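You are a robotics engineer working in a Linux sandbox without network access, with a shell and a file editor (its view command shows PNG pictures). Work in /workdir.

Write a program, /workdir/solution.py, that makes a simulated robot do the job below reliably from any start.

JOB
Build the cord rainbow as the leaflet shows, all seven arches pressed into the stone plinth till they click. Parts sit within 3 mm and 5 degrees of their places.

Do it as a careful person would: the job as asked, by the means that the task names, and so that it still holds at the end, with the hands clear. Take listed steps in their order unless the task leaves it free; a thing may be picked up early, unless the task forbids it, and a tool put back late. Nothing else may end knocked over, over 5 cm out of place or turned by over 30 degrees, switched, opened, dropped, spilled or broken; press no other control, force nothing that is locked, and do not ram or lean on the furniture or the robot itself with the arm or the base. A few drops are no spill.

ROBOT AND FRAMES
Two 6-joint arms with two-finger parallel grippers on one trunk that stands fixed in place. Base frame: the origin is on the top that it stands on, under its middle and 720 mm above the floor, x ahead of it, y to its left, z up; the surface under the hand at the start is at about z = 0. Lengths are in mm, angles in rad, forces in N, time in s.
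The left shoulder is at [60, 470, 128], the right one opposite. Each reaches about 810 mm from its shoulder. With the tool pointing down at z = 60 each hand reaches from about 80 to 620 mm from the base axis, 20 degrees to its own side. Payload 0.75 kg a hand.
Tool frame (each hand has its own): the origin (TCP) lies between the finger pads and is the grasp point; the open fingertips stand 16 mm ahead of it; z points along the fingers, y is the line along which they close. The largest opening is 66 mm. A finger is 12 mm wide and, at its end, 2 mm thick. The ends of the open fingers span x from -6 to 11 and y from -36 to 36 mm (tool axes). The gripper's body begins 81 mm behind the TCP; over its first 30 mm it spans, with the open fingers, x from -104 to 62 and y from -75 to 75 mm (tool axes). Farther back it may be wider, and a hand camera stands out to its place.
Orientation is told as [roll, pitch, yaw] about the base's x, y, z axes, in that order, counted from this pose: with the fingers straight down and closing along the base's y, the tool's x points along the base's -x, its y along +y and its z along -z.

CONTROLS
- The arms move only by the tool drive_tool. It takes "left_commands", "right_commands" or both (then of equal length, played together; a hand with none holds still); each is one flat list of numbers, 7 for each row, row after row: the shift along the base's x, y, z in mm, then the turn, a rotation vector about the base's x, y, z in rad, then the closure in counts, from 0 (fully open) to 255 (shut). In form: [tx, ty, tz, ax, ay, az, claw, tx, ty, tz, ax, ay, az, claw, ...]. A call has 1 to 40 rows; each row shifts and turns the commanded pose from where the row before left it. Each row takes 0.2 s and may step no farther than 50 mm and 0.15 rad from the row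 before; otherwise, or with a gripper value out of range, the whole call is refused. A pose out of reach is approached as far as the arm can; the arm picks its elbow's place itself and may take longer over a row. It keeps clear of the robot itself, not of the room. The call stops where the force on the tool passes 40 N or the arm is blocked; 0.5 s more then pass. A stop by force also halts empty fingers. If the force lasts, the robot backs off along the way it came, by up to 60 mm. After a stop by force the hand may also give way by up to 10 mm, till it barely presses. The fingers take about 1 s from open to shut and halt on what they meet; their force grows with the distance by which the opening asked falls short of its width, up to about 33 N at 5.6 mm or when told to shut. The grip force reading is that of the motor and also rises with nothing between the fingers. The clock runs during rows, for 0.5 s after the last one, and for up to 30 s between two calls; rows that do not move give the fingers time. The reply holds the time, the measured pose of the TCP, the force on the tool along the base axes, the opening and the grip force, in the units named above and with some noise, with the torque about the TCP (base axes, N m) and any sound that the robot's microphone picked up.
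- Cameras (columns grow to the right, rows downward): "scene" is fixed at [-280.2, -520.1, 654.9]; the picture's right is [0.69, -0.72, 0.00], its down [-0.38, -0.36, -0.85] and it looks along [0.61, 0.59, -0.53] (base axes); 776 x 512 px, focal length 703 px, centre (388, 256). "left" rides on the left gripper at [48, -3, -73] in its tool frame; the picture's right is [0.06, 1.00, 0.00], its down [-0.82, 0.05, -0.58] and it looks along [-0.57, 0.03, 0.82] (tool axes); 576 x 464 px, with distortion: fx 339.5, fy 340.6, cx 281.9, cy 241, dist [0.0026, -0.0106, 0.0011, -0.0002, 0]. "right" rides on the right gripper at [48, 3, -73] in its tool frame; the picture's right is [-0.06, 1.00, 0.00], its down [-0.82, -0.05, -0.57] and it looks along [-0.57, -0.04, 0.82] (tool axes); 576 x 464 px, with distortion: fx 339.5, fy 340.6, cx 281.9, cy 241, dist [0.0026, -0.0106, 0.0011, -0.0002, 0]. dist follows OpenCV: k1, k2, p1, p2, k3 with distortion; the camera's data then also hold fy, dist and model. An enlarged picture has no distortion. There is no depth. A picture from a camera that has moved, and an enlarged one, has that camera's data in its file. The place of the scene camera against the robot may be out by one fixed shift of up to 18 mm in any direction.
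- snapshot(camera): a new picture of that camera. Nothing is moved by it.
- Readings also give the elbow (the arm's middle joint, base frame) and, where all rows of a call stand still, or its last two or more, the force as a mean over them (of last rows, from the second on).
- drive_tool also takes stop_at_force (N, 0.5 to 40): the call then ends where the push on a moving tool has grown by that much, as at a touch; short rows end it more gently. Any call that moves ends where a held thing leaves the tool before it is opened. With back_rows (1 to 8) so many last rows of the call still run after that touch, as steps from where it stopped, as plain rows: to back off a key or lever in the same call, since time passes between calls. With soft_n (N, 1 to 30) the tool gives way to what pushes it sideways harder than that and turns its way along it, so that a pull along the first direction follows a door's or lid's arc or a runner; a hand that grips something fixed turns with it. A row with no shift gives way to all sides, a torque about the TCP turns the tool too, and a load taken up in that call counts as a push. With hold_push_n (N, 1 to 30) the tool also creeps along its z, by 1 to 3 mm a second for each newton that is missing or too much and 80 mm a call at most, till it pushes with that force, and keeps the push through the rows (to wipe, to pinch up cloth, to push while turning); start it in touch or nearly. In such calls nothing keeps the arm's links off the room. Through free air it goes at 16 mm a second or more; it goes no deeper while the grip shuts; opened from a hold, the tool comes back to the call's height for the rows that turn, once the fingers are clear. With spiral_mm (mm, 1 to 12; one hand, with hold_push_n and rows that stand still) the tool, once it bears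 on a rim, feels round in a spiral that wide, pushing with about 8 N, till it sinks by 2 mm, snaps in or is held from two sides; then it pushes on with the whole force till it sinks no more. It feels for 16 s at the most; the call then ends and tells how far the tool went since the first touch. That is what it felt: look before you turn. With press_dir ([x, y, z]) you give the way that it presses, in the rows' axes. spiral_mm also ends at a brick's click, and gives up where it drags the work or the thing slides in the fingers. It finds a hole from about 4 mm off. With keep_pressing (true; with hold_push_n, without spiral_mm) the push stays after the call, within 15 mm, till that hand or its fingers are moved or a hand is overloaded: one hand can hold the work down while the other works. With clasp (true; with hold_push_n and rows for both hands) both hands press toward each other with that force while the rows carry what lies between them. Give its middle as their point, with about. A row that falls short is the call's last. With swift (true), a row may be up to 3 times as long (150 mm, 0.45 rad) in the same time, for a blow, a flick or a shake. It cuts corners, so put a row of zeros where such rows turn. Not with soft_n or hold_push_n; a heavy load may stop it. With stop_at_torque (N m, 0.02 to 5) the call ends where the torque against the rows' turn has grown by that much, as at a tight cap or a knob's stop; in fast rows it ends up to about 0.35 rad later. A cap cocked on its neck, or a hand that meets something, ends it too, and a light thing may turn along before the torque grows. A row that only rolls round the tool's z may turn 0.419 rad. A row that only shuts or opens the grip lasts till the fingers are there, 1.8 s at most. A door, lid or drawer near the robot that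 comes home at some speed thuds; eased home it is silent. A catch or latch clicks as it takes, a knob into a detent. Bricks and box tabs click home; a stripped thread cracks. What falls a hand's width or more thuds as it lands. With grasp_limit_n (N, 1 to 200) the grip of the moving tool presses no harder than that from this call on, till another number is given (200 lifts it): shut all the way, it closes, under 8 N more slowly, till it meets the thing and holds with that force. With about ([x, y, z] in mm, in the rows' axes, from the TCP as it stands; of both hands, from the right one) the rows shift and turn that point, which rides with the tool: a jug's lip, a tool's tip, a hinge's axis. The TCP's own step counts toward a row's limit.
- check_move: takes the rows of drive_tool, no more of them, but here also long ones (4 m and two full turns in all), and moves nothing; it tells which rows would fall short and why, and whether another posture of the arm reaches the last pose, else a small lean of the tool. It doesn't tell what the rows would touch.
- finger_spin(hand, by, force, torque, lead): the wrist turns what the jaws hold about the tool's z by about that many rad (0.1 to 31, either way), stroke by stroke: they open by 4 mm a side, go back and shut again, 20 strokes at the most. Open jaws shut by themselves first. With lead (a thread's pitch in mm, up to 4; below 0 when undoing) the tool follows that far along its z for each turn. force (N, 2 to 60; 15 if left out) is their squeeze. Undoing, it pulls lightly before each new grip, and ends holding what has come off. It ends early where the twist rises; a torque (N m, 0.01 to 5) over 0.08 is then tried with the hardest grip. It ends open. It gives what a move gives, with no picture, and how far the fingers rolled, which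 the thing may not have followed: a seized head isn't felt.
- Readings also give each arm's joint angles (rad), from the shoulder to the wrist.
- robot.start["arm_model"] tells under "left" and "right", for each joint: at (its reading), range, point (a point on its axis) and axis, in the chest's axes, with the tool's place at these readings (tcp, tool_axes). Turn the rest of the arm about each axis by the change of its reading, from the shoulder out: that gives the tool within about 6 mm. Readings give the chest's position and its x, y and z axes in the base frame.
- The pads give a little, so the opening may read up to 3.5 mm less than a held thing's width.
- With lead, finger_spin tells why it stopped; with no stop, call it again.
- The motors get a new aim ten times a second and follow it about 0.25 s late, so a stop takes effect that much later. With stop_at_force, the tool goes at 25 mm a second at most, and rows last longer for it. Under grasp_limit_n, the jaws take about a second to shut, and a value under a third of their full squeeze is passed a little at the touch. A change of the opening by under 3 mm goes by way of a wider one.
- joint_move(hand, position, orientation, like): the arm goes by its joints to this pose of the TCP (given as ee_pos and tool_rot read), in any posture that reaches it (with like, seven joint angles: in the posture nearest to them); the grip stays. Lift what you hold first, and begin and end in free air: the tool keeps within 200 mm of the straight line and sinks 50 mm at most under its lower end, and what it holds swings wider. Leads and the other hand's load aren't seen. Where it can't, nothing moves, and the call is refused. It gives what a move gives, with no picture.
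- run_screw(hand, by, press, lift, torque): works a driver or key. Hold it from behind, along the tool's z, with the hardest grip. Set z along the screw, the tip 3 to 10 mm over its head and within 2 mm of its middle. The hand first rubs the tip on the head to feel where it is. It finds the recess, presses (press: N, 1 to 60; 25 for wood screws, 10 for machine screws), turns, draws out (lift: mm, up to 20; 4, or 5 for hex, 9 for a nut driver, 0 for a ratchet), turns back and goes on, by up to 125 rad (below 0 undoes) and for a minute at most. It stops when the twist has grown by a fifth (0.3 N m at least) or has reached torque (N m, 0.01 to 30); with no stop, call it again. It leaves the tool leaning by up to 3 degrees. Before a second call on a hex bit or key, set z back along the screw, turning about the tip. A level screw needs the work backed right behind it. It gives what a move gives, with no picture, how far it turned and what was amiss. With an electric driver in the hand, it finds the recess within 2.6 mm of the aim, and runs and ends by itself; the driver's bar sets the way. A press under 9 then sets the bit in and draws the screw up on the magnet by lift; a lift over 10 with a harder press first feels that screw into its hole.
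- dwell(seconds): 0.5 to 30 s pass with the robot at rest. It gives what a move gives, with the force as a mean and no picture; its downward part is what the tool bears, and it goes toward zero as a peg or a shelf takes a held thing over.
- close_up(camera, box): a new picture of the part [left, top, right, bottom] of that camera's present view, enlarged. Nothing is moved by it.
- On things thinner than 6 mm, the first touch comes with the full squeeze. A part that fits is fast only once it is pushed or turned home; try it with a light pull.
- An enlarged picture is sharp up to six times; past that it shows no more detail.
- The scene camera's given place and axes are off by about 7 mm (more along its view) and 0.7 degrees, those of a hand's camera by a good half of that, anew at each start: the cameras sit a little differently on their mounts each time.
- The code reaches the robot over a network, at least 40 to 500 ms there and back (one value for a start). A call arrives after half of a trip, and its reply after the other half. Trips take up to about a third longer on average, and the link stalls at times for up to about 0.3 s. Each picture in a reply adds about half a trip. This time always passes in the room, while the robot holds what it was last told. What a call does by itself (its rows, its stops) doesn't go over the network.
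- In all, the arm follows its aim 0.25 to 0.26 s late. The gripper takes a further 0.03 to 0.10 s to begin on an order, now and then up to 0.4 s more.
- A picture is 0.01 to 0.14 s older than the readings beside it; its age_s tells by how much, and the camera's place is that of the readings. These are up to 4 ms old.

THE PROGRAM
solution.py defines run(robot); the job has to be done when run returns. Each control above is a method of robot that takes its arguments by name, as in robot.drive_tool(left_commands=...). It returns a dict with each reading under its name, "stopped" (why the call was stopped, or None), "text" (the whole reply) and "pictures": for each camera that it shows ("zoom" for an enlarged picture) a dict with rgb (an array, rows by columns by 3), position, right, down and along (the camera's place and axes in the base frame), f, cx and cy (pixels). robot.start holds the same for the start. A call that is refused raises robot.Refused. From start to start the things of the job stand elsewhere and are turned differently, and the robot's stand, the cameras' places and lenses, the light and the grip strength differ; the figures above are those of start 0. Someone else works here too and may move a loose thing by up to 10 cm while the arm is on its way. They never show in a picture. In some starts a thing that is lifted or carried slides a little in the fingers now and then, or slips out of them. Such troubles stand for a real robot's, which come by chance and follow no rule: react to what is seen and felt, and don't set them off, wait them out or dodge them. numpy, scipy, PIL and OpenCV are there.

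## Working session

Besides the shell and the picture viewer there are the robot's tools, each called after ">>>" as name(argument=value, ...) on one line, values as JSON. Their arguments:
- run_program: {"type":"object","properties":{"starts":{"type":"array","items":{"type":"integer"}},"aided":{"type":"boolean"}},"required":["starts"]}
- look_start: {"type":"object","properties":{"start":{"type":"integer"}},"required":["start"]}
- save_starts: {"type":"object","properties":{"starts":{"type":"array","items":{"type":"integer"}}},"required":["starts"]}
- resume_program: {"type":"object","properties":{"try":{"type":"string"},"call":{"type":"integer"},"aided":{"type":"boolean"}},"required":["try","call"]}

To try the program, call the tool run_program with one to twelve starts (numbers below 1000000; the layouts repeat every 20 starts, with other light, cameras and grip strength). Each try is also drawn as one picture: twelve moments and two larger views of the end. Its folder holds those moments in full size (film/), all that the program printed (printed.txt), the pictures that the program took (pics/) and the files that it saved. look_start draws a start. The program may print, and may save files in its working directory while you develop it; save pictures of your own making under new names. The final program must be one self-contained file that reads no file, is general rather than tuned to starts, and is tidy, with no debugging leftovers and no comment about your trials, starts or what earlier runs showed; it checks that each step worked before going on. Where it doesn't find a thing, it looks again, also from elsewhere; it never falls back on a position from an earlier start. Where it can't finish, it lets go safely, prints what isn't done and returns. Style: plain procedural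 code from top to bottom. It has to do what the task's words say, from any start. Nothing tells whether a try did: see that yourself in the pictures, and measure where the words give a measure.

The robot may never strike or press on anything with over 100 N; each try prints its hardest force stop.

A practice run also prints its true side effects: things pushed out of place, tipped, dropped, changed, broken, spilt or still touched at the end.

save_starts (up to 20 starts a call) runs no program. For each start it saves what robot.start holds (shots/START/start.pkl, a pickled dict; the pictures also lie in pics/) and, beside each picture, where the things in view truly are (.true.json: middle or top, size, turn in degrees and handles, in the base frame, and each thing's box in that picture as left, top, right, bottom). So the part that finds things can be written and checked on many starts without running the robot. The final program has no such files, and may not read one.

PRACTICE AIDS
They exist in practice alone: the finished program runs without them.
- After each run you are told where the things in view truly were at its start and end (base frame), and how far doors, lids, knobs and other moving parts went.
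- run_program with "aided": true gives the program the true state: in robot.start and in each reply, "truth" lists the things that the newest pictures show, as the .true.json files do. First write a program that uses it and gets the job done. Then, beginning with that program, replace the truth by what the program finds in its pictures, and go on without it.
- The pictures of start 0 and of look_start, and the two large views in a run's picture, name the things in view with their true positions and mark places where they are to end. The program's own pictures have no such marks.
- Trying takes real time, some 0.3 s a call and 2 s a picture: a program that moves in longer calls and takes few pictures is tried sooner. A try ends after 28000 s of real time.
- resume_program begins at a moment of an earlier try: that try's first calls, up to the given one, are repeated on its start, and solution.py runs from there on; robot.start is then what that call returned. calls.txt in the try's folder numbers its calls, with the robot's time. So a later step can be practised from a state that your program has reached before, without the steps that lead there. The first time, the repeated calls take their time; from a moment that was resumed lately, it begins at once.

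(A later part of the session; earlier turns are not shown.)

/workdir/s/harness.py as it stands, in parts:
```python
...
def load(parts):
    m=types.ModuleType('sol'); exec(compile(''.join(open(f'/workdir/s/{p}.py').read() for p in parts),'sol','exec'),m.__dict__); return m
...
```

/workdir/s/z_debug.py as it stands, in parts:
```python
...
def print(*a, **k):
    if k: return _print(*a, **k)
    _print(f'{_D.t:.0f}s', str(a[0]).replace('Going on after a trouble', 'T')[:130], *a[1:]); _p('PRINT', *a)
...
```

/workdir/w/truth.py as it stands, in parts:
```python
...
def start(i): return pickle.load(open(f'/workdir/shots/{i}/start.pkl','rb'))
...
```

View /workdir/runs/014_start50/film.png

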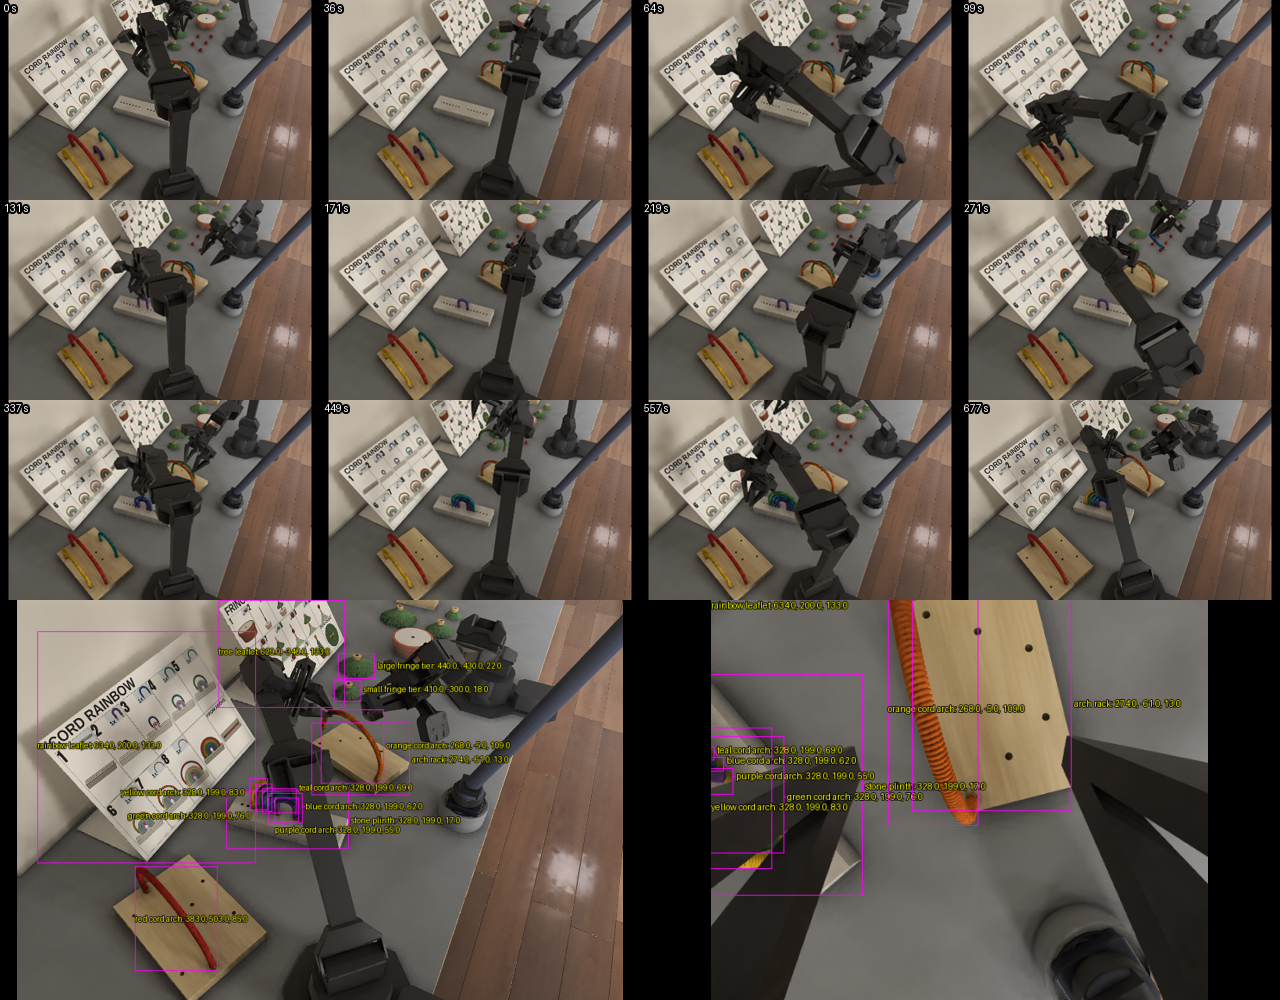

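```bash
cd /workdir/runs/014_start50; ls; grep -n -E "TRUTH CHANGE|FORCED|PRINT|search_anyhow|BAD|> " log.txt | cut -c1-220 | tail -90
```

```text
bad_339_1.pkl
bad_339_1.png
bad_352_2.pkl
bad_352_2.png
bad_352_3.pkl
bad_352_3.png
bad_377_4.pkl
bad_377_4.png
calls.txt
film
film.png
lag.pkl
log.txt
lying_109.pkl
lying_253.pkl
lying_352.pkl
pics
printed.txt
solution.py
366: 449.2 #241 FORCED DROP 3 [313.5 -62.9 260.1]
368: 451.1 #242 TRUTH CHANGE orange cord arch [266. -16.  78. -12.   0.] -> [268.  -8.  78. -12.   7.]
369: 451.1 #242 PRINT Going on after a trouble: the green arch slipped out.
370: 451.1 #242 > pick 3
371: 451.1 #242 > search_table 3
376: 473.7 #249 open l 66 -> 65.8 0.0 shifted [ 0.1  0.1 -0.1]
379: 481.8 #253 > spot_arches
381: 481.8 #253 search_anyhow [99. 98. 78. 99.] [361.1 -60.9  69.4] tilt 45 truth [361. -56.  67.  21.  45.]
386: 481.8 #253 > plan_grasp 3
390: 485.7 #255 > plan_grasp 3
392: 485.7 #255 > grasp left
393: 488.1 #256 open l 22.0 -> 21.7 0.1 shifted [-0.  -0.1  1.7]
406: 507.2 #269 open l 0 -> 10.6 33.4 shifted [-0.2 -0.5  0. ]
408: 507.2 #269 > way_out left 3
413: 512.6 #272 > insert left 3
417: 520.8 #275 > check_held left 3
421: 527.0 #277 > check_held left 3
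429: 533.0 #283 > check_held left 3
432: 533.0 #284 > lower_pins left 3
442: 543.1 #292 > press left
445: 544.7 #293 > let_go left
446: 546.1 #294 open l 22.0 -> 21.6 0.1 shifted [-0.2 -1.4  1.9]
448: 547.9 #295 > height_over_seat right 3
451: 547.9 #296 > build 4
452: 547.9 #296 > pick 4
453: 547.9 #296 > plan_grasp 4
457: 551.1 #298 open l 66 -> 65.0 0.0 shifted [-0.1 -0.1 -0.9]
460: 554.6 #300 > plan_grasp 4
462: 554.6 #300 > grasp left
463: 556.9 #301 open l 22.0 -> 22.0 0.0 shifted [-0.5  0.7 -0.3]
472: 569.4 #310 open l 0 -> 10.7 33.4 shifted [0.  0.1 0.9]
474: 569.4 #310 > way_out left 4
478: 572.5 #312 > insert left 4
483: 581.7 #315 > check_held left 4
488: 584.1 #317 > check_held left 4
496: 590.3 #323 > check_held left 4
499: 590.3 #324 > lower_pins left 4
507: 597.9 #330 > press left
510: 599.5 #331 > let_go left
511: 600.8 #332 open l 22.0 -> 21.6 0.1 shifted [0.2 0.5 3.7]
513: 602.6 #333 > height_over_seat right 4
516: 602.6 #334 > build 5
517: 602.6 #334 > pick 5
518: 602.6 #334 > plan_grasp 5
522: 610.1 #337 open l 66 -> 65.3 0.0 shifted [ 0.5  0.3 -1. ]
524: 614.9 #339 track l  BAD ['arch'] arch:93/93/93 sur99 dtips [0. 0. 0. 0. 0. 0.]
525: 614.9 #339 PRINT Going on after a trouble: the orange arch is not where it was.
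526: 614.9 #339 > pick 5
527: 614.9 #339 > search_table 5
539: 639.2 #352 > spot_arches
541: 639.2 #352 search_anyhow [64. 64. 68. 95.] [291.3 -22.4  63.8] tilt 65 truth [268.  -8.  78. -12.   7.]
542: 639.2 #352 track r  BAD ['arch'] arch:1/1/1 sur0 dtips [0. 0. 0. 0. 0. 0.]
543: 639.2 #352 track r  BAD ['arch'] arch:0/0/0 sur0 dtips [0. 0. 0. 0. 0. 0.]
546: 639.2 #352 > plan_grasp 5
552: 648.2 #356 > plan_grasp 5
554: 648.2 #356 > grasp left
555: 650.6 #357 open l 22.0 -> 21.9 0.1 shifted [0.1 1.  1.6]
570: 669.5 #372 TRUTH CHANGE orange cord arch [268.  -8.  78. -12.   7.] -> [268.  -7.  78. -14.  10.]
571: 669.5 #372 TRUTH CHANGE arch rack124.0 [ 257.  -59.   11. -102.    0.] -> [ 255.  -61.   12. -104.    1.]
572: 669.5 #372 open l 0 -> 13.3 33.1 shifted [0.5 0.  0.4]
574: 669.5 #372 > way_out left 5
576: 671.7 #373 TRUTH CHANGE arch rack124.0 [ 255.  -61.   12. -104.    1.] -> [ 249.  -67.   28. -110.    9.]
578: 672.9 #374 TRUTH CHANGE arch rack124.0 [ 249.  -67.   28. -110.    9.] -> [ 251.  -67.   30. -110.    9.]
580: 674.7 #375 TRUTH CHANGE arch rack124.0 [ 251.  -67.   30. -110.    9.] -> [ 270.  -62.   42. -109.   17.]
582: 674.7 #375 > insert left 5
584: 676.8 #376 TRUTH CHANGE arch rack124.0 [ 270.  -62.   42. -109.   17.] -> [ 274.  -61.   13. -108.    2.]
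586: 676.8 #377 track r  BAD ['plinth', 4] plinth:10/10/10 4:0/0/0 sur10
587: 676.8 #377 > spot_plinth
589: 676.8 #377 > find_plinth
590: 676.8 #377 PRINT Going on after a trouble: the plinth is not to be found.
591: 676.8 #377 > insert left 5
592: 676.8 #377 PRINT Going on after a trouble: no free way for the right hand.
593: 676.8 #377 > insert left 5
594: 676.8 #377 PRINT Going on after a trouble: no free way for the right hand.
595: 676.8 #377 > insert left 5
596: 676.8 #377 PRINT Going on after a trouble: no free way for the right hand.
597: 676.8 #377 > insert left 5
598: 676.8 #377 PRINT Going on after a trouble: no free way for the right hand.
599: 676.8 #377 > insert left 5
600: 676.8 #377 PRINT Going on after a trouble: no free way for the right hand.
601: 676.8 #377 > insert left 5
602: 676.8 #377 PRINT Going on after a trouble: no free way for the right hand.
603: 676.8 #377 > insert left 5
604: 676.8 #377 PRINT Going on after a trouble: no free way for the right hand.
605: 676.8 #377 > insert left 5
606: 676.8 #377 PRINT Going on after a trouble: no free way for the right hand.
607: 676.8 #377 PRINT Not done: the orange arch could not be seated. Not seated: orange, red.
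608: 676.8 #377 > put_back left 5
609: 676.8 #377 PRINT The left hand stays where it is: no free way for the left hand.
610: 676.8 #377 PRINT The right hand stays where it is: no free way for the right hand.
```

```bash
cd /workdir/runs/014_start50; sed -n 516,590p log.txt | cut -c1-240; cat /workdir/s/harness.py; cat /workdir/w/mont.py
```

```text
 602.6 #334 > build 5
 602.6 #334 > pick 5
 602.6 #334 > plan_grasp 5
 602.6 #334 < plan_grasp 3.8 left at [3.  0.7 8.5] z [  0.   -8.7 -99.6]
 603.7 #335 TEXT right hand out of reach, approached as far as the arm can: row 1 (row 1: joint 6 at its end (1 is at the shoulder); short by 13.0 mm and 0.122 rad)
 608.0 #336 go r [ 365.5 -180.2  310.3] err [115.5 252.3 -19.7] 115.5deg w 65.7
 610.1 #337 open l 66 -> 65.3 0.0 shifted [ 0.5  0.3 -1. ]
 614.9 #338 go l [221.5 128.  241.1] err [-0.6 -1.9  3. ] 1.4deg w 65.3
 614.9 #339 track l  BAD ['arch'] arch:93/93/93 sur99 dtips [0. 0. 0. 0. 0. 0.]
 614.9 #339 PRINT Going on after a trouble: the orange arch is not where it was.
 614.9 #339 > pick 5
 614.9 #339 > search_table 5
 618.8 #340 go l [246.8 432.6 337.4] err [-3.2  0.3  7.4] 1.1deg w 65.3
 621.8 #341 TEXT right hand out of reach, approached as far as the arm can: row 12 (row 12: the arm is stretched; short by 5.0 mm and 0.035 rad)
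 621.8 #341 go r [452.5  30.1 303.1] err [122.9 193.5 -27.5] 67.0deg w 65.7
 623.0 #343 TEXT right hand out of reach, approached as far as the arm can: row 1 (row 1: the arm is stretched; short by 24.0 mm and 0.122 rad)
 623.0 #343 go r [453.1  30.5 306.2] err [218.7 157.6  45.1] 121.4deg w 65.7
 623.8 #345 TEXT right hand out of reach, approached as far as the arm can: row 1 (row 1: the arm is stretched; short by 17.0 mm and 0.122 rad)
 627.6 #346 go r [314.8 -82.2 273.1] err [ 64.8 350.3 -56.9] 138.7deg w 65.7
 631.4 #347 go l [283.5 211.9 282.2] err [-1.  -2.   2.5] 1.6deg w 65.3
 633.3 #349 TEXT right hand out of reach, approached as far as the arm can: row 5 (row 5: the arm is stretched; short by 5.0 mm and 0.017 rad)
 634.4 #350 go r [321.1  13.5 246.3] err [ 71.1 446.  -83.7] 172.5deg w 65.7
 639.2 #351 go l [ 86.6  58.9 238. ] err [-0.9 -1.   1.4] 1.1deg w 65.3
 639.2 #352 > spot_arches
 639.2 #352 < spot_arches missing [6] {6: [387, 499]}
 639.2 #352 search_anyhow [64. 64. 68. 95.] [291.3 -22.4  63.8] tilt 65 truth [268.  -8.  78. -12.   7.]
 639.2 #352 track r  BAD ['arch'] arch:1/1/1 sur0 dtips [0. 0. 0. 0. 0. 0.]
 639.2 #352 track r  BAD ['arch'] arch:0/0/0 sur0 dtips [0. 0. 0. 0. 0. 0.]
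 639.2 #352 track l  ok arch:64/66/93 sur8 dtips [ 5.4 12.1 -2.4 -0.2  3.7 -2.2]
 639.2 #352 track l  ok arch:37/37/52 sur1 dtips [-0.4  0.   0.7  0.1  1.   0.7]
 639.2 #352 > plan_grasp 5
 639.2 #352 < plan_grasp 177.3 left at [ 1.9 -5.2  9.4] z [-43.3  50.  -75. ]
 640.9 #353 TEXT right hand out of reach, approached as far as the arm can: row 1 (row 1: the arm is stretched; short by 17.0 mm and 0.087 rad)
 644.1 #354 go r [218.8 -79.8 242.5] err [-31.2 352.7 -87.5] 119.3deg w 65.7
 648.2 #355 go l [210.6 131.5 227.2] err [-1.2 -0.6  1.1] 0.5deg w 65.3
 648.2 #356 track l  ok arch:65/65/93 sur1 dtips [0.7 0.4 1.2 0.7 0.4 1.2]
 648.2 #356 > plan_grasp 5
 648.2 #356 < plan_grasp 185.3 left at [ 1.9 -5.2  9.4] z [-43.3  50.  -75. ]
 648.2 #356 > grasp left
 650.6 #357 open l 22.0 -> 21.9 0.1 shifted [0.1 1.  1.6]
 654.5 #358 go l [379.7  -3.4 119.5] err [-1.3  2.9 -6.5] 1.2deg w 21.9
 655.7 #359 straight l 7.2 err [-2.4  1.8 -6. ] 1.1deg  F [-21.5, 19.7, -3.6] w 21.9
 657.0 #360 straight l 6.7 err [-1.6  1.3 -2.9] 0.6deg  F [-19.6, 17.9, -2.1] w 21.9
 658.1 #361 straight l 3.6 err [-0.3  0.2 -0.9] 0.2deg  F [-21.0, 18.3, -2.2] w 21.9
 658.1 #362 track l  ok arch:27/27/46 sur0 dtips [-0.3  0.2 -0.1 -0.2  0.3 -0.1]
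 659.7 #363 straight l 21.3 err [ 2.6 -2.4  1.9] 0.8deg  F [20.2, -17.6, 1.5] w 21.9
 660.8 #364 straight l 4.0 err [ 1.   0.5 -5. ] 0.1deg  F [24.1, -22.0, 0.1] w 21.9
 662.0 #365 straight l 5.1 err [ 0.6 -0.6  1.2] 0.2deg  F [8.8, -8.0, -4.2] w 21.9
 662.0 #366 track l  ok arch:18/18/34 sur3 dtips [-0.2  0.1 -0.1 -0.2  0.2 -0.1]
 663.5 #367 straight l 19.0 err [ 0.9 -1.9  1.7] 0.1deg  F [23.2, -22.4, 0.0] w 21.9
 664.6 #368 straight l 2.7 err [ 0.6 -1.5  1.5] 0.3deg  F [18.8, -20.6, -1.5] w 21.9
 665.8 #369 straight l 2.2 err [ 1.3  0.2 -0.7] 0.3deg  F [22.7, -22.4, -0.6] w 21.9
 667.0 #370 straight l 1.5 err [ 0.6  0.8 -0.8] 0.3deg  F [14.1, -12.5, -2.5] w 21.9
 668.1 #371 straight l 1.2 err [-0.9 -0.5  0.3] 0.4deg  F [23.8, -22.5, 0.0] w 21.9
 669.5 #372 TRUTH CHANGE orange cord arch [268.  -8.  78. -12.   7.] -> [268.  -7.  78. -14.  10.]
 669.5 #372 TRUTH CHANGE arch rack124.0 [ 257.  -59.   11. -102.    0.] -> [ 255.  -61.   12. -104.    1.]
 669.5 #372 open l 0 -> 13.3 33.1 shifted [0.5 0.  0.4]
 669.5 #372 < grasp True
 669.5 #372 > way_out left 5
 669.5 #372 < way_out [-0.3 -0.2  0.9]
 671.7 #373 TRUTH CHANGE arch rack124.0 [ 255.  -61.   12. -104.    1.] -> [ 249.  -67.   28. -110.    9.]
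 671.7 #373 straight l 20.0 err [ 0.9  0.6 -5. ] 0.8deg  F [-0.1, 1.2, -9.6] w 11.1
 672.9 #374 TRUTH CHANGE arch rack124.0 [ 249.  -67.   28. -110.    9.] -> [ 251.  -67.   30. -110.    9.]
 672.9 #374 straight l 12.0 err [ 0.3  0.1 -3.2] 0.6deg  F [2.2, -2.0, -9.2] w 11.0
 674.7 #375 TRUTH CHANGE arch rack124.0 [ 251.  -67.   30. -110.    9.] -> [ 270.  -62.   42. -109.   17.]
 674.7 #375 straight l 40.0 err [-1.6  0.8 -8.4] 0.6deg  F [-7.1, 7.3, -5.9] w 11.0
 674.7 #375 > insert left 5
 676.8 #376 TEXT right hand out of reach, approached as far as the arm can: row 5 (row 5: joint 5 at its end (1 is at the shoulder); short by 26.0 mm and 0.14 rad)
 676.8 #376 TRUTH CHANGE arch rack124.0 [ 270.  -62.   42. -109.   17.] -> [ 274.  -61.   13. -108.    2.]
 676.8 #376 go r [206.4  10.5 230.5] err [ 52.7  80.1 -67.8] 83.4deg w 65.7
 676.8 #377 track r  BAD ['plinth', 4] plinth:10/10/10 4:0/0/0 sur10
 676.8 #377 > spot_plinth
 676.8 #377 < spot_plinth False
 676.8 #377 > find_plinth
 676.8 #377 PRINT Going on after a trouble: the plinth is not to be found.
import sys,pickle,numpy as np,types
sys.path.insert(0,'/workdir/w')
np.set_printoptions(precision=2,suppress=True,linewidth=200)
def load(parts):
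    m=types.ModuleType('sol'); exec(compile(''.join(open(f'/workdir/s/{p}.py').read() for p in parts),'sol','exec'),m.__dict__); return m
def init(m,S):
    w=m.w
    w.lens=S['pictures']; w.shoulder={h:np.array(S['arm_model'][h]['point'][1])+S['chest position'] for h in m.HANDS}
    rp=lambda r,h: m.pose(m.Rotation.from_euler('xyz',r[h+'_tool_rot']).as_matrix(),r[h+'_ee_pos'])@m.DOWN
    m.rp=rp
    w.mount={h:m.inverse(rp(S,h))@m.stated_pose(S['pictures'][h]) for h in m.HANDS}
    w.q={h:m.joints(h,rp(S,h)) for h in m.HANDS}; w.width={h:66 for h in m.HANDS}
    w.random=np.random.default_rng(0); w.x=np.zeros(60); w.cov=np.diag(np.square(m.ARM_DOUBT*2+[1]*18))
    w.plinth=None; w.holder=None; w.loose={}; w.seated=0; w.k=0; w.arch=np.eye(4)
def setpic(m,pic,cam,r):
    for h in m.HANDS: m.w.q[h]=m.joints(h,m.rp(r,h)); m.w.width[h]=r[h+'_width']
    pic=dict(pic,camera=cam)
    if cam!='scene': pic['q']=m.joints(cam,m.stated_pose(pic)@m.inverse(m.w.mount[cam]))
    return pic
def overlay(m,pic,name=None,s=1):
    import cv2
    marks,x,sur=m.w.last_fit; im=cv2.resize(np.ascontiguousarray(pic['rgb'][...,::-1]),None,fx=s,fy=s)
    for k in marks:
        T=m.nudge(x[m.SHAKE])@m.inverse(m.camera_pose(pic,x))@k.part.pose(x)
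        for p in m.project(pic,m.place(T,k.part.points)): cv2.circle(im,(int((p[0]+.5)*s),int((p[1]+.5)*s)),1,(0,0,0),-1)
        e=m.misses(pic,k,x[None])[0]
        for p,d in zip(m.project(pic,m.place(T,k.points)),e): cv2.circle(im,(int((p[0]+.5)*s),int((p[1]+.5)*s)),1,(255,255,255) if abs(d)<.2+2*k.part.noise+.7*k.pixel else (255,0,255),-1)
    if name: cv2.imwrite(name,im)
    return im
def report(m,pic):
    marks,x,sur=m.w.last_fit
    return ' '.join(f"{k.part.name}:{k.close}/{len(k.points)}/{k.free} rms{np.median(abs(m.misses(pic,k,x[None])[0])) if len(k.points) else -1:.2f}" for k in marks)+f' sur{sur:.0f}'
import sys
from PIL import Image
out,cols=sys.argv[1],int(sys.argv[2]); fs=sys.argv[3:]
ims=[Image.open(f).convert('RGB') for f in fs]
w=max(i.width for i in ims); h=max(i.height for i in ims)
rows=(len(ims)+cols-1)//cols
M=Image.new('RGB',(w*cols,h*rows))
for k,i in enumerate(ims): M.paste(i,((k%cols)*w,(k//cols)*h))
if M.width>1600: M=M.resize((1600,int(M.height*1600/M.width)),Image.LANCZOS)
M.save(out)
```

```bash
cd /workdir/runs/014_start42; grep -n -E "TRUTH CHANGE|FORCED|PRINT|search_anyhow|BAD|> build|hand_over|TEXT|height_over|lower_pins" log.txt | cut -c1-200 | sed -n 12,200p
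```

```text
191: 258.9 #120 < lower_pins True
197: 264.4 #123 > height_over_seat left 1
199: 264.4 #124 < height_over_seat 0.16692727199519197
200: 264.4 #124 > build 2
244: 312.3 #151 > lower_pins left 2
254: 324.5 #160 < lower_pins True
256: 326.1 #161 TEXT heard: snap
261: 329.9 #163 > height_over_seat right 2
263: 329.9 #164 < height_over_seat 0.20336666125814418
264: 329.9 #164 > build 3
294: 370.8 #184 FORCED DROP 3 [ 283.2 -268.   313.7]
295: 373.3 #185 TEXT heard: thud
296: 373.3 #185 PRINT Going on after a trouble: the green arch slipped out.
307: 394.1 #195 search_anyhow [76. 97. 82. 99.] [ 334.9 -264.    29.3] tilt 95 truth [ 332. -267.   28.  -43.   90.]
337: 423.8 #209 TRUTH CHANGE orange cord arch [ 347. -248.   78.  -29.    0.] -> [ 351. -240.   78.  -29.    8.]
339: 423.8 #209 > hand_over 3
340: 423.8 #209 > plan_hand_over
341: 423.8 #209 < plan_hand_over [ 1.1 -0.1  1.7  0.   1.  -0.2] at [-3.  -0.   8.5] z [   0.    0. -100.]
342: 427.4 #210 TRUTH CHANGE orange cord arch [ 351. -240.   78.  -29.    8.] -> [ 350. -219.   78.  -22.    7.]
343: 427.4 #210 TRUTH CHANGE arch rack124.0 [ 326. -286.   11. -119.    0.] -> [ 337. -253.   11. -112.    0.]
346: 432.5 #212 track l  BAD ['arch'] arch:0/0/43 sur0 dtips [0. 0. 0. 0. 0. 0.] held [-78.4  62.   10.9] [0. 0. 0.]
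347: 432.5 #212 track l  BAD ['arch'] arch:12/13/67 sur2 dtips [0. 0. 0. 0. 0. 0.] held [-72.4  31.8  15.5] [0. 0. 0.]
348: 432.5 #212 PRINT Going on after a trouble: the held green arch could not be measured.
349: 432.5 #212 > hand_over 3
350: 432.5 #212 > plan_hand_over
351: 432.5 #212 < plan_hand_over [ 1.6  0.   1.6 -0.7  1.3  0.5] at [-3.  -0.   8.5] z [   0.    0. -100.]
355: 444.0 #216 track l  BAD ['arch'] arch:4/4/52 sur0 dtips [0. 0. 0. 0. 0. 0.] held [-72.4  31.8  15.5] [0. 0. 0.]
356: 444.0 #216 track l  BAD ['arch'] arch:0/0/2 sur0 dtips [0. 0. 0. 0. 0. 0.] held [-44.5   8.4  21.6] [0. 0. 0.]
357: 444.0 #216 PRINT Going on after a trouble: the held green arch could not be measured.
358: 444.0 #216 > hand_over 3
359: 444.0 #216 > plan_hand_over
360: 444.0 #216 < plan_hand_over [ 1.5  0.1  1.3 -0.8  1.2 -0.8] at [-2.1 -0.7  8.7] z [-10.4   8.7 -99.1]
364: 456.9 #220 track l  BAD ['arch'] arch:20/32/67 sur74 dtips [0. 0. 0. 0. 0. 0.] held [-44.5   8.4  21.6] [0. 0. 0.]
402: 514.5 #249 track r  BAD ['arch'] plinth:114/120/124 2:38/38/38 arch:10/28/54 sur170 dtips [0. 0. 0. 0. 0. 0.] held [6.2 0.8 9.7] [-7.  -2.3  0.5]
404: 514.5 #249 track r  BAD ['arch'] arch:20/48/52 sur428 dtips [0. 0. 0. 0. 0. 0.] held [6.2 0.8 9.7] [-7.  -2.3  0.5]
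415: 519.6 #253 PRINT Going on after a trouble: the left hand does not reach there.
416: 519.6 #253 > hand_over 3
417: 519.6 #253 > plan_hand_over
418: 519.6 #253 < plan_hand_over [-0.9 -0.1  1.8 -0.3  1.  -2. ] at [-0.7  0.7  9. ] z [ 40.5  -8.7 -91. ]
448: 582.2 #280 TEXT stopped in row 17 (right hand): the held thing left the tool; the commanded pose is now the measured one
450: 582.2 #280 PRINT Going on after a trouble: the green arch slipped out.
462: 613.5 #291 search_anyhow [98. 84. 88. 98.] [268.9  70.5  30.9] tilt 125 truth [267.  65.  31. 133. 119.]
487: 637.6 #303 TRUTH CHANGE green cord arch [267.  65.  31. 133. 119.] -> [265.  66.  32. 131. 119.]
495: 644.0 #306 > hand_over 3
496: 644.0 #306 > plan_hand_over
497: 644.0 #306 < plan_hand_over [-1.4  0.3  1.1  0.5  1.4 -0.3] at [2.1 0.7 8.7] z [ 10.4  -8.7 -99.1]
543: 716.8 #342 > lower_pins right 3
556: 732.6 #354 < lower_pins True
558: 734.5 #355 TEXT heard: snap
563: 738.7 #357 > height_over_seat left 3
565: 738.7 #358 < height_over_seat 0.6369985935185127
566: 738.7 #358 > build 4
595: 784.1 #378 FORCED DROP 4 [190.7 387.4 239.6]
596: 786.1 #379 TEXT heard: thud
597: 786.1 #379 PRINT Going on after a trouble: the yellow arch slipped out.
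608: 818.6 #390 search_anyhow [ 84. 100.  88.  94.] [207.4 333.   26.6] tilt 90 truth [212. 333.  28.  24.  90.]
639: 846.6 #405 TRUTH CHANGE red cord arch [250. 310.  85.  23.   0.] -> [253. 303.  85.  23.   7.]
641: 846.6 #405 > hand_over 4
642: 846.6 #405 > plan_hand_over
643: 846.6 #405 < plan_hand_over [-0.6 -0.4  1.8 -0.4  1.3 -1.9] at [-3.  -1.5  8.4] z [  0.   17.4 -98.5]
644: 850.0 #406 TRUTH CHANGE red cord arch [253. 303.  85.  23.   7.] -> [247. 317.  85.  23.   7.]
647: 855.0 #408 track r  BAD ['arch'] arch:4/19/79 sur31 dtips [0. 0. 0. 0. 0. 0.] held [97.9 65.3 47.2] [0. 0. 0.]
648: 855.0 #408 PRINT Going on after a trouble: the held yellow arch could not be measured.
649: 855.0 #408 > hand_over 4
650: 855.0 #408 > plan_hand_over
651: 855.0 #408 < plan_hand_over [-0.6 -0.1  1.3 -0.2  1.5 -2.1] at [-3.  -1.5  8.4] z [  0.   17.4 -98.5]
655: 866.5 #412 track r  BAD ['arch'] arch:0/0/54 sur0 dtips [0. 0. 0. 0. 0. 0.] held [97.9 65.3 47.2] [0. 0. 0.]
656: 866.5 #412 track r  BAD ['arch'] arch:13/14/79 sur1 dtips [0. 0. 0. 0. 0. 0.] held [85.5 30.8 30.1] [0. 0. 0.]
657: 866.5 #412 PRINT Going on after a trouble: the held yellow arch could not be measured.
658: 866.5 #412 > hand_over 4
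659: 866.5 #412 > plan_hand_over
660: 866.5 #412 < plan_hand_over [-0.8 -0.1  1.5 -0.4  1.3 -1.8] at [-1.2 -0.7  8.9] z [-20.7   8.7 -97.4]
664: 879.6 #416 track r  BAD ['arch'] arch:16/38/79 sur77 dtips [0. 0. 0. 0. 0. 0.] held [85.5 30.8 30.1] [0. 0. 0.]
665: 879.6 #416 track r  BAD ['arch'] arch:16/43/78 sur16 dtips [0. 0. 0. 0. 0. 0.] held [69.1 40.8 41.3] [0. 0. 0.]
666: 879.6 #416 PRINT Going on after a trouble: the held yellow arch could not be measured.
667: 879.6 #416 > hand_over 4
668: 879.6 #416 > plan_hand_over
669: 879.6 #416 < plan_hand_over [-1.3  0.1  1.4  0.2  1.4  2.5] at [-3.  -1.5  8.4] z [  0.   17.4 -98.5]
673: 902.8 #421 track r  BAD ['arch'] arch:42/45/79 sur98 dtips [0. 0. 0. 0. 0. 0.] held [69.1 40.8 41.3] [0. 0. 0.]
676: 907.9 #423 track r  BAD ['arch'] arch:0/0/75 sur0 dtips [0. 0. 0. 0. 0. 0.] held [82.2 38.  34.3] [-13.7  -0.2   4.9]
677: 907.9 #423 track r  BAD ['arch'] arch:0/1/31 sur2 dtips [0. 0. 0. 0. 0. 0.] held [76.3 43.6 39.9] [0. 0. 0.]
678: 907.9 #423 PRINT Going on after a trouble: the held yellow arch could not be measured.
679: 907.9 #423 > hand_over 4
680: 907.9 #423 > plan_hand_over
681: 907.9 #423 < plan_hand_over [-0.8 -0.1  1.7 -0.2  1.  -2.3] at [-3.  -1.5  8.4] z [  0.   17.4 -98.5]
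685: 933.0 #428 track r  BAD ['arch'] arch:4/9/41 sur5 dtips [0. 0. 0. 0. 0. 0.] held [76.3 43.6 39.9] [0. 0. 0.]
686: 933.0 #428 track r  BAD ['arch'] arch:2/7/37 sur2 dtips [0. 0. 0. 0. 0. 0.] held [65.3 46.5 48.1] [0. 0. 0.]
687: 933.0 #428 PRINT Going on after a trouble: the held yellow arch could not be measured.
688: 933.0 #428 > hand_over 4
689: 933.0 #428 > plan_hand_over
690: 933.0 #428 < plan_hand_over [-1.   0.3  1.  -0.2  1.3 -2.5] at [-4.7  0.7  7.7] z [ 20.7  -8.7 -97.4]
694: 944.8 #432 track r  BAD ['arch'] arch:6/36/79 sur85 dtips [0. 0. 0. 0. 0. 0.] held [65.3 46.5 48.1] [0. 0. 0.]
697: 950.7 #434 track r  BAD ['arch'] arch:66/66/74 sur239 dtips [0. 0. 0. 0. 0. 0.] held [37.1 52.5 72.1] [-14.3  -0.8   1.5]
698: 950.7 #434 track r  BAD ['arch'] arch:71/71/78 sur73 dtips [0. 0. 0. 0. 0. 0.] held [54.2 67.2 93.7] [0. 0. 0.]
699: 950.7 #434 PRINT Going on after a trouble: the held yellow arch could not be measured.
700: 950.7 #434 > hand_over 4
701: 950.7 #434 > plan_hand_over
702: 950.7 #434 < plan_hand_over [-0.8 -0.1  1.6 -0.7  1.1 -2.3] at [-3.  -1.5  8.4] z [  0.   17.4 -98.5]
708: 970.4 #440 track r  BAD ['arch'] arch:2/11/41 sur4 dtips [0. 0. 0. 0. 0. 0.] held [53.8 66.5 95.9] [ 8.7 -1.1 -5.8]
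713: 980.0 #442 PRINT Going on after a trouble: the right hand does not reach there.
714: 980.0 #442 > hand_over 4
715: 980.0 #442 > plan_hand_over
716: 980.0 #442 < plan_hand_over [-0.8  0.3  1.9 -1.7  1.1 -1. ] at [ 3.  -1.5  8.4] z [  0.   17.4 -98.5]
761:1060.5 #478 > lower_pins right 4
774:1077.1 #490 < lower_pins True
779:1082.2 #493 TRUTH CHANGE yellow cord arch [206.  18.  85. 152.  29.] -> [209.  15.  84. 154.  31.]
782:1084.0 #494 > height_over_seat left 4
783:1084.0 #495 track l  BAD ['arch'] plinth:85/85/86 arch:11/40/52 sur15 dtips [0. 0. 0. 0. 0. 0.]
786:1088.4 #498 track l  BAD ['arch'] plinth:87/87/89 arch:12/38/45 sur52 dtips [0. 0. 0. 0. 0. 0.]
788:1093.0 #500 track l  BAD [4] plinth:76/78/86 4:25/32/57 sur0
797:1099.1 #504 track l  BAD ['plinth'] plinth:10/29/83 4:28/35/58 sur3
804:1114.7 #508 track l  BAD ['plinth'] plinth:10/21/41 4:27/30/33 sur4
821:1142.6 #518 PRINT Going on after a trouble: the plinth is not to be found.
822:1142.6 #518 > build 5
829:1155.7 #522 track r  BAD ['arch'] arch:90/90/90 sur162 dtips [0. 0. 0. 0. 0. 0.]
830:1155.7 #522 PRINT Going on after a trouble: the orange arch is not where it was.
839:1174.9 #530 search_anyhow [100. 100. 100.  99.] [ 351.4 -213.6   80.4] tilt 7 truth [ 350. -219.   78.  -22.    7.]
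891:1231.6 #562 > lower_pins right 5
902:1245.4 #572 < lower_pins True
904:1247.3 #573 TEXT heard: snap
909:1251.5 #575 > height_over_seat left 5
911:1251.5 #576 < height_over_seat 0.030751147031224946
912:1251.5 #576 > build 6
918:1261.3 #579 track l  BAD ['arch'] arch:105/105/105 sur144 dtips [0. 0. 0. 0. 0. 0.]
919:1261.3 #579 PRINT Going on after a trouble: the red arch is not where it was.
928:1278.0 #587 search_anyhow [98. 98. 99. 95.] [242.6 317.9  85.1] tilt 7 truth [247. 317.  85.  23.   7.]
971:1317.7 #610 > lower_pins left 6
976:1323.2 #614 < lower_pins True
978:1325.0 #615 TEXT heard: snap
983:1329.4 #617 > height_over_seat right 6
985:1329.4 #618 < height_over_seat 0.22507896292910345
```

```bash
cd /workdir/runs/014_start50; sed -n 478,522p log.txt | cut -c1-200; grep -n -E "^(31[3-7]|33[3-7])" calls.txt | cut -c1-400; python3 - <<'E'
import pickle,numpy as np
np.set_printoptions(precision=3,suppress=True,linewidth=200)
L=pickle.load(open('lag.pkl','rb'))
for r in L:
    if r[0]=='right' and 270<r[-1]<356:
        print(r[-1],'q0',r[1],'aim0',r[2]); print('   path0',r[3][0],'pathN',r[3][-1],len(r[3])); print('   aim',r[4],'q',r[5])
E
```

```text
 572.5 #312 > insert left 4
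 573.6 #313 TEXT right hand out of reach, approached as far as the arm can: row 1 (row 1: the arm is stretched; short by 26.0 mm and 0.14 rad)
 573.6 #313 go r [506.5 -52.5 321.6] err [104.6  18.2 -18.4] 70.3deg w 65.7
 573.6 #314 track r  ok plinth:102/102/102 3:49/49/49 sur4
 581.7 #315 go l [333.2 192.4 219.8] err [-1.2 -2.9 -0.3] 1.4deg w 10.7
 581.7 #315 > check_held left 4
 581.7 #316 track r  ok plinth:102/102/102 3:49/49/49 arch:71/71/71 sur1 dtips [1.  0.3 0.3 1.  0.2 0.3] held [ 1.7 -0.5  7.2] [ 0.4 -0.  -0. ]
 581.7 #316 < check_held True
 584.1 #317 TEXT right hand out of reach, approached as far as the arm can: row 6 (row 6: joint 6 at its end (1 is at the shoulder); short by 5.0 mm and 0.087 rad)
 584.1 #317 go r [536.9 -17.  318.7] err [306.   27.5  -2.4] 164.1deg w 65.7
 584.1 #317 > check_held left 4
 584.1 #318 track r  ok plinth:108/108/108 3:47/47/47 arch:43/43/43 sur6 dtips [-0.  -0.1  0.  -0.  -0.1 -0.1] held [ 1.7 -0.2  7.3] [ 0.2  0.  -0. ]
 584.1 #318 < check_held True
 584.1 #319 track l  ok arch:12/12/12 sur0 dtips [ 0.1 -0.2  0.2  0.1 -0.3  0.1] held [ 1.6 -0.5  7.2] [ 0.2  0.1 -0.1]
 585.8 #320 straight l 3.5 err [-1.5 -2.2 -2.3] 1.0deg pins [ 0.4 -1.1 54.3  0.4 -2.2 56.6] F [10.6, -11.4, 5.7] w 10.7
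 586.9 #321 straight l 3.5 err [-0.7 -0.4 -2.7] 0.2deg pins [-0.4  0.1 55.  -0.4  0.  55.2] F [-10.8, 8.9, -7.6] w 10.7
 588.1 #322 straight l 2.8 err [-0.3 -0.1 -1. ] 0.2deg pins [ 0.1  0.3 56.7  0.1  0.4 56.9] F [-9.5, 9.4, -8.0] w 10.7
 590.3 #323 straight l 48.8 err [-0.4  0.4 -0.2] 0.4deg pins [ 0.4  0.2  7.3  0.4 -0.3  8.2] F [2.3, -2.1, 4.8] w 10.7
 590.3 #323 > check_held left 4
 590.3 #324 track r  ok plinth:104/104/104 3:40/40/40 arch:63/63/63 sur7 dtips [ 0.7  0.4  0.1  0.7 -0.   0.6] held [ 1.3 -0.2  6.8] [ 0.  -0.1 -0.2]
 590.3 #324 < check_held True
 590.3 #324 > lower_pins left 4
 591.7 #325 straight l 3.1 err [0.1 0.8 0.2] 0.5deg pins [0.6 0.2 5.1 0.6 1.5 5.5] F [-7.0, 6.6, -3.0] w 10.7
 592.8 #326 straight l 3.1 err [ 0.8  0.  -1. ] 0.4deg pins [ 1.5 -0.7  0.8  1.5 -0.5  1.7] F [1.1, -1.5, 5.5] w 10.7
 594.0 #327 straight l 0.8 err [ 0.   0.4 -0.9] 0.2deg pins [0.3 0.4 0.2 0.3 0.7 0.4] F [-3.2, 5.3, -1.8] w 10.7
 595.2 #328 straight l 0.4 err [0.  0.3 0. ] 0.2deg pins [0.3 0.3 0.2 0.3 0.6 0.4] F [-2.8, 5.4, -1.8] w 10.7
 596.5 #329 straight l 3.3 err [0.2 0.6 0.3] 0.3deg pins [-0.1 -0.  -2.5 -0.1  0.1 -2.9] F [2.8, -1.7, 5.5] w 10.7
 597.9 #330 straight l 3.3 err [-0.2  0.  -0.4] 0.1deg pins [-0.2  0.2 -6.4 -0.2  0.2 -6.4] F [2.2, -1.9, 5.6] w 10.7
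 597.9 #330 < lower_pins True
 597.9 #330 > press left
 599.5 #331 TEXT heard: snap
 599.5 #331 straight l 11.6 err [ 0.1 -0.   3.3] 0.4deg pins [  0.8   0.1 -15.2   0.8   0.3 -14.3] F [4.9, -3.6, 17.8] w 10.7
 599.5 #331 > let_go left
 600.8 #332 open l 22.0 -> 21.6 0.1 shifted [0.2 0.5 3.7]
 602.6 #333 straight l 35.0 err [-0.7  0.5  1.5] 0.2deg  F [-0.5, 0.5, -8.8] w 21.6
 602.6 #333 > height_over_seat right 4
 602.6 #334 track r  ok plinth:88/88/88 arch:56/56/56 sur1 dtips [-0.1  0.7  0.  -0.1  0.5 -0.1]
 602.6 #334 < height_over_seat 0.040395447151979624
 602.6 #334 > build 5
 602.6 #334 > pick 5
 602.6 #334 > plan_grasp 5
 602.6 #334 < plan_grasp 3.8 left at [3.  0.7 8.5] z [  0.   -8.7 -99.6]
 603.7 #335 TEXT right hand out of reach, approached as far as the arm can: row 1 (row 1: joint 6 at its end (1 is at the shoulder); short by 13.0 mm and 0.122 rad)
 608.0 #336 go r [ 365.5 -180.2  310.3] err [115.5 252.3 -19.7] 115.5deg w 65.7
 610.1 #337 open l 66 -> 65.3 0.0 shifted [ 0.5  0.3 -1. ]
313:313 573.6 s drive_tool
314:314 573.7 s snapshot
315:315 581.7 s drive_tool
316:316 581.8 s close_up
317:317 584.1 s drive_tool
333:333 602.6 s drive_tool
334:334 602.7 s close_up
335:335 603.7 s drive_tool
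336:336 608.0 s drive_tool
337:337 610.1 s drive_tool
273 q0 [ 0.196 -0.465  1.656 -0.016  1.915  0.161] aim0 [ 0.227 -0.471  1.683 -0.041  1.895  0.187]
   path0 [ 0.228 -0.459  1.665  0.001  1.879  0.15 ] pathN [ 0.992 -0.316  1.878  0.421  1.021 -0.101] 13
   aim [ 1.01  -0.279  1.888  0.389  0.974 -0.065] q [ 0.994 -0.283  1.861  0.41   1.006 -0.076]
277 q0 [ 0.993 -0.283  1.866  0.414  1.004 -0.081] aim0 [ 1.01  -0.279  1.888  0.389  0.974 -0.065]
   path0 [ 0.986 -0.266  1.84   0.414  1.01  -0.13 ] pathN [ 0.644  0.532  0.603  0.424  1.311 -2.391] 24
   aim [ 0.657  0.569  0.603  0.391  1.269 -2.355] q [ 0.659  0.642  0.44   0.374  1.391 -2.306]
297 q0 [ 0.657  0.656  0.417  0.372  1.402 -2.302] aim0 [ 0.657  0.569  0.603  0.391  1.269 -2.355]
   path0 [ 0.65   0.637  0.44   0.367  1.409 -2.264] pathN [ 0.214 -0.476  1.674 -0.003  1.937  0.151] 32
   aim [ 0.227 -0.472  1.683 -0.041  1.895  0.194] q [ 0.657  0.77   0.196  0.337  1.532 -2.213]
313 q0 [ 0.658  0.77   0.196  0.335  1.527 -2.213] aim0 [ 0.227 -0.472  1.683 -0.041  1.895  0.194]
   path0 [ 0.658  0.743  0.246  0.346  1.515 -2.178] pathN [ 0.648  0.51   0.608  0.639  1.681 -1.119] 14
   aim [ 0.661  0.514  0.618  0.608  1.639 -1.076] q [ 0.658  0.77   0.196  0.335  1.526 -2.213]
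317 q0 [ 0.658  0.77   0.196  0.336  1.525 -2.213] aim0 [ 0.661  0.514  0.618  0.608  1.639 -1.076]
   path0 [ 0.666  0.743  0.246  0.338  1.513 -2.169] pathN [1.038 0.328 0.865 0.389 1.793 0.203] 24
   aim [1.055 0.332 0.875 0.357 1.751 0.246] q [ 0.623  0.647  0.618  0.619  1.03  -3.059]
336 q0 [ 0.622  0.65   0.602  0.618  1.031 -3.058] aim0 [1.055 0.332 0.875 0.357 1.751 0.246]
   path0 [ 0.616  0.635  0.616  0.61   1.043 -3.016] pathN [ 0.212 -0.476  1.675 -0.002  1.936  0.149] 38
   aim [ 0.225 -0.472  1.685 -0.04   1.894  0.192] q [ 1.064  0.07   1.355 -0.659  1.523 -0.97 ]
341 q0 [ 1.065  0.068  1.346 -0.659  1.528 -0.97 ] aim0 [ 0.225 -0.472  1.685 -0.04   1.894  0.192]
   path0 [ 1.062  0.067  1.336 -0.634  1.535 -1.019] pathN [ 1.031  0.052  1.219 -0.351  1.61  -1.58 ] 7
   aim [ 1.044  0.056  1.22  -0.383  1.569 -1.543] q [ 0.998  0.763  0.297 -0.256  1.376 -2.774]
343 q0 [ 0.998  0.763  0.297 -0.256  1.376 -2.774] aim0 [ 1.044  0.056  1.22  -0.383  1.569 -1.543]
   path0 [ 1.002  0.746  0.32  -0.266  1.388 -2.728] pathN [ 1.208  0.22   1.195 -0.203  1.878 -0.461] 24
   aim [ 1.226  0.224  1.205 -0.234  1.836 -0.418] q [ 0.996  0.787  0.242 -0.251  1.397 -2.793]
346 q0 [ 0.996  0.787  0.242 -0.251  1.397 -2.793] aim0 [ 1.226  0.224  1.205 -0.234  1.836 -0.418]
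   path0 [ 0.986  0.758  0.286 -0.249  1.392 -2.751] pathN [ 0.212 -0.476  1.675 -0.002  1.936  0.149] 38
   aim [ 0.225 -0.472  1.685 -0.033  1.894  0.192] q [ 1.241  0.408  0.964 -0.606  1.786 -1.338]
350 q0 [ 1.242  0.407  0.963 -0.607  1.788 -1.337] aim0 [ 0.225 -0.472  1.685 -0.033  1.894  0.192]
   path0 [ 1.222  0.39   0.978 -0.595  1.79  -1.308] pathN [ 0.212 -0.476  1.675 -0.002  1.936  0.149] 26
   aim [ 0.225 -0.472  1.685 -0.033  1.894  0.192] q [ 1.296  0.809  0.36  -0.64   1.85  -1.991]
354 q0 [ 1.297  0.807  0.361 -0.64   1.85  -1.991] aim0 [ 0.225 -0.472  1.685 -0.033  1.894  0.192]
   path0 [ 1.28   0.782  0.391 -0.629  1.847 -1.954] pathN [ 0.212 -0.477  1.675 -0.002  1.936  0.15 ] 32
   aim [ 0.226 -0.472  1.685 -0.033  1.895  0.192] q [ 1.384  0.438  0.995 -0.458  1.989 -0.848]
```

```bash
cd /workdir/runs; grep -h "TEXT" 01[0-4]_*/log.txt | grep -v heard | sed 's/^ *[0-9.]* #[0-9]* //' | cut -c1-220 | sort | uniq -c | sort -rn | head -40; python3 - <<'E'
import pickle
S=pickle.load(open('/workdir/shots/0/start.pkl','rb'))
print(S['arm_model']['right'])
E
```

```text
      1 TEXT stopped in row 4 (right hand): the held thing left the tool; the commanded pose is now the measured one
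      1 TEXT stopped in row 17 (right hand): the held thing left the tool; the commanded pose is now the measured one
      1 TEXT stopped in row 12 (left hand): the held thing left the tool; the commanded pose is now the measured one
      1 TEXT right hand out of reach, approached as far as the arm can: row 6 (row 6: joint 6 at its end (1 is at the shoulder); short by 5.0 mm and 0.087 rad)
      1 TEXT right hand out of reach, approached as far as the arm can: row 5 (row 5: the arm is stretched; short by 5.0 mm and 0.017 rad)
      1 TEXT right hand out of reach, approached as far as the arm can: row 5 (row 5: joint 5 at its end (1 is at the shoulder); short by 26.0 mm and 0.14 rad)
      1 TEXT right hand out of reach, approached as far as the arm can: row 12 (row 12: the arm is stretched; short by 5.0 mm and 0.035 rad)
      1 TEXT right hand out of reach, approached as far as the arm can: row 1 (row 1: the arm is stretched; short by 3.0 mm and 0.035 rad)
      1 TEXT right hand out of reach, approached as far as the arm can: row 1 (row 1: the arm is stretched; short by 26.0 mm and 0.14 rad)
      1 TEXT right hand out of reach, approached as far as the arm can: row 1 (row 1: the arm is stretched; short by 24.0 mm and 0.122 rad)
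      1 TEXT right hand out of reach, approached as far as the arm can: row 1 (row 1: the arm is stretched; short by 17.0 mm and 0.122 rad)
      1 TEXT right hand out of reach, approached as far as the arm can: row 1 (row 1: the arm is stretched; short by 17.0 mm and 0.087 rad)
      1 TEXT right hand out of reach, approached as far as the arm can: row 1 (row 1: the arm can't take that pose from this posture; short by 0.0 mm and 0.052 rad)
      1 TEXT right hand out of reach, approached as far as the arm can: row 1 (row 1: joint 6 at its end (1 is at the shoulder); short by 13.0 mm and 0.122 rad)
{'at': [0.31556, -0.19164, 0.0, 1.61391, -0.0014, 1.72892, 0.31154], 'range': [[-3.05433, 3.05433], [-1.81514, 1.22173], [0.0, 0.0], [0.03491, 3.10669], [-3.05433, 3.05433], [-1.8326, 2.19911], [-3.05433, 3.05433]], 'point': [[60.0, -470.0, -48.0], [60.0, -470.0, 0.0], [60.0, -470.0, 0.0], [61.3, -469.6, 305.9], [249.3, -408.2, 335.5], [343.3, -377.5, 350.3], [342.4, -378.0, 245.5]], 'axis': [[0.0, 0.0, 1.0], [-0.3103, 0.9506, 0.0], [0.0, 0.0, 0.0], [-0.3103, 0.9506, 0.0], [0.9402, 0.3069, 0.148], [-0.3101, 0.9507, -0.0015], [-0.0086, -0.0043, -1.0]], 'slides': [False, False, False, False, False, False, False], 'tcp': [341.7, -378.4, 150.5], 'tool_axes': [[-1.0, -0.003, 0.0078], [-0.0031, 1.0, -0.0043], [-0.0078, -0.0043, -1.0]]}
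```

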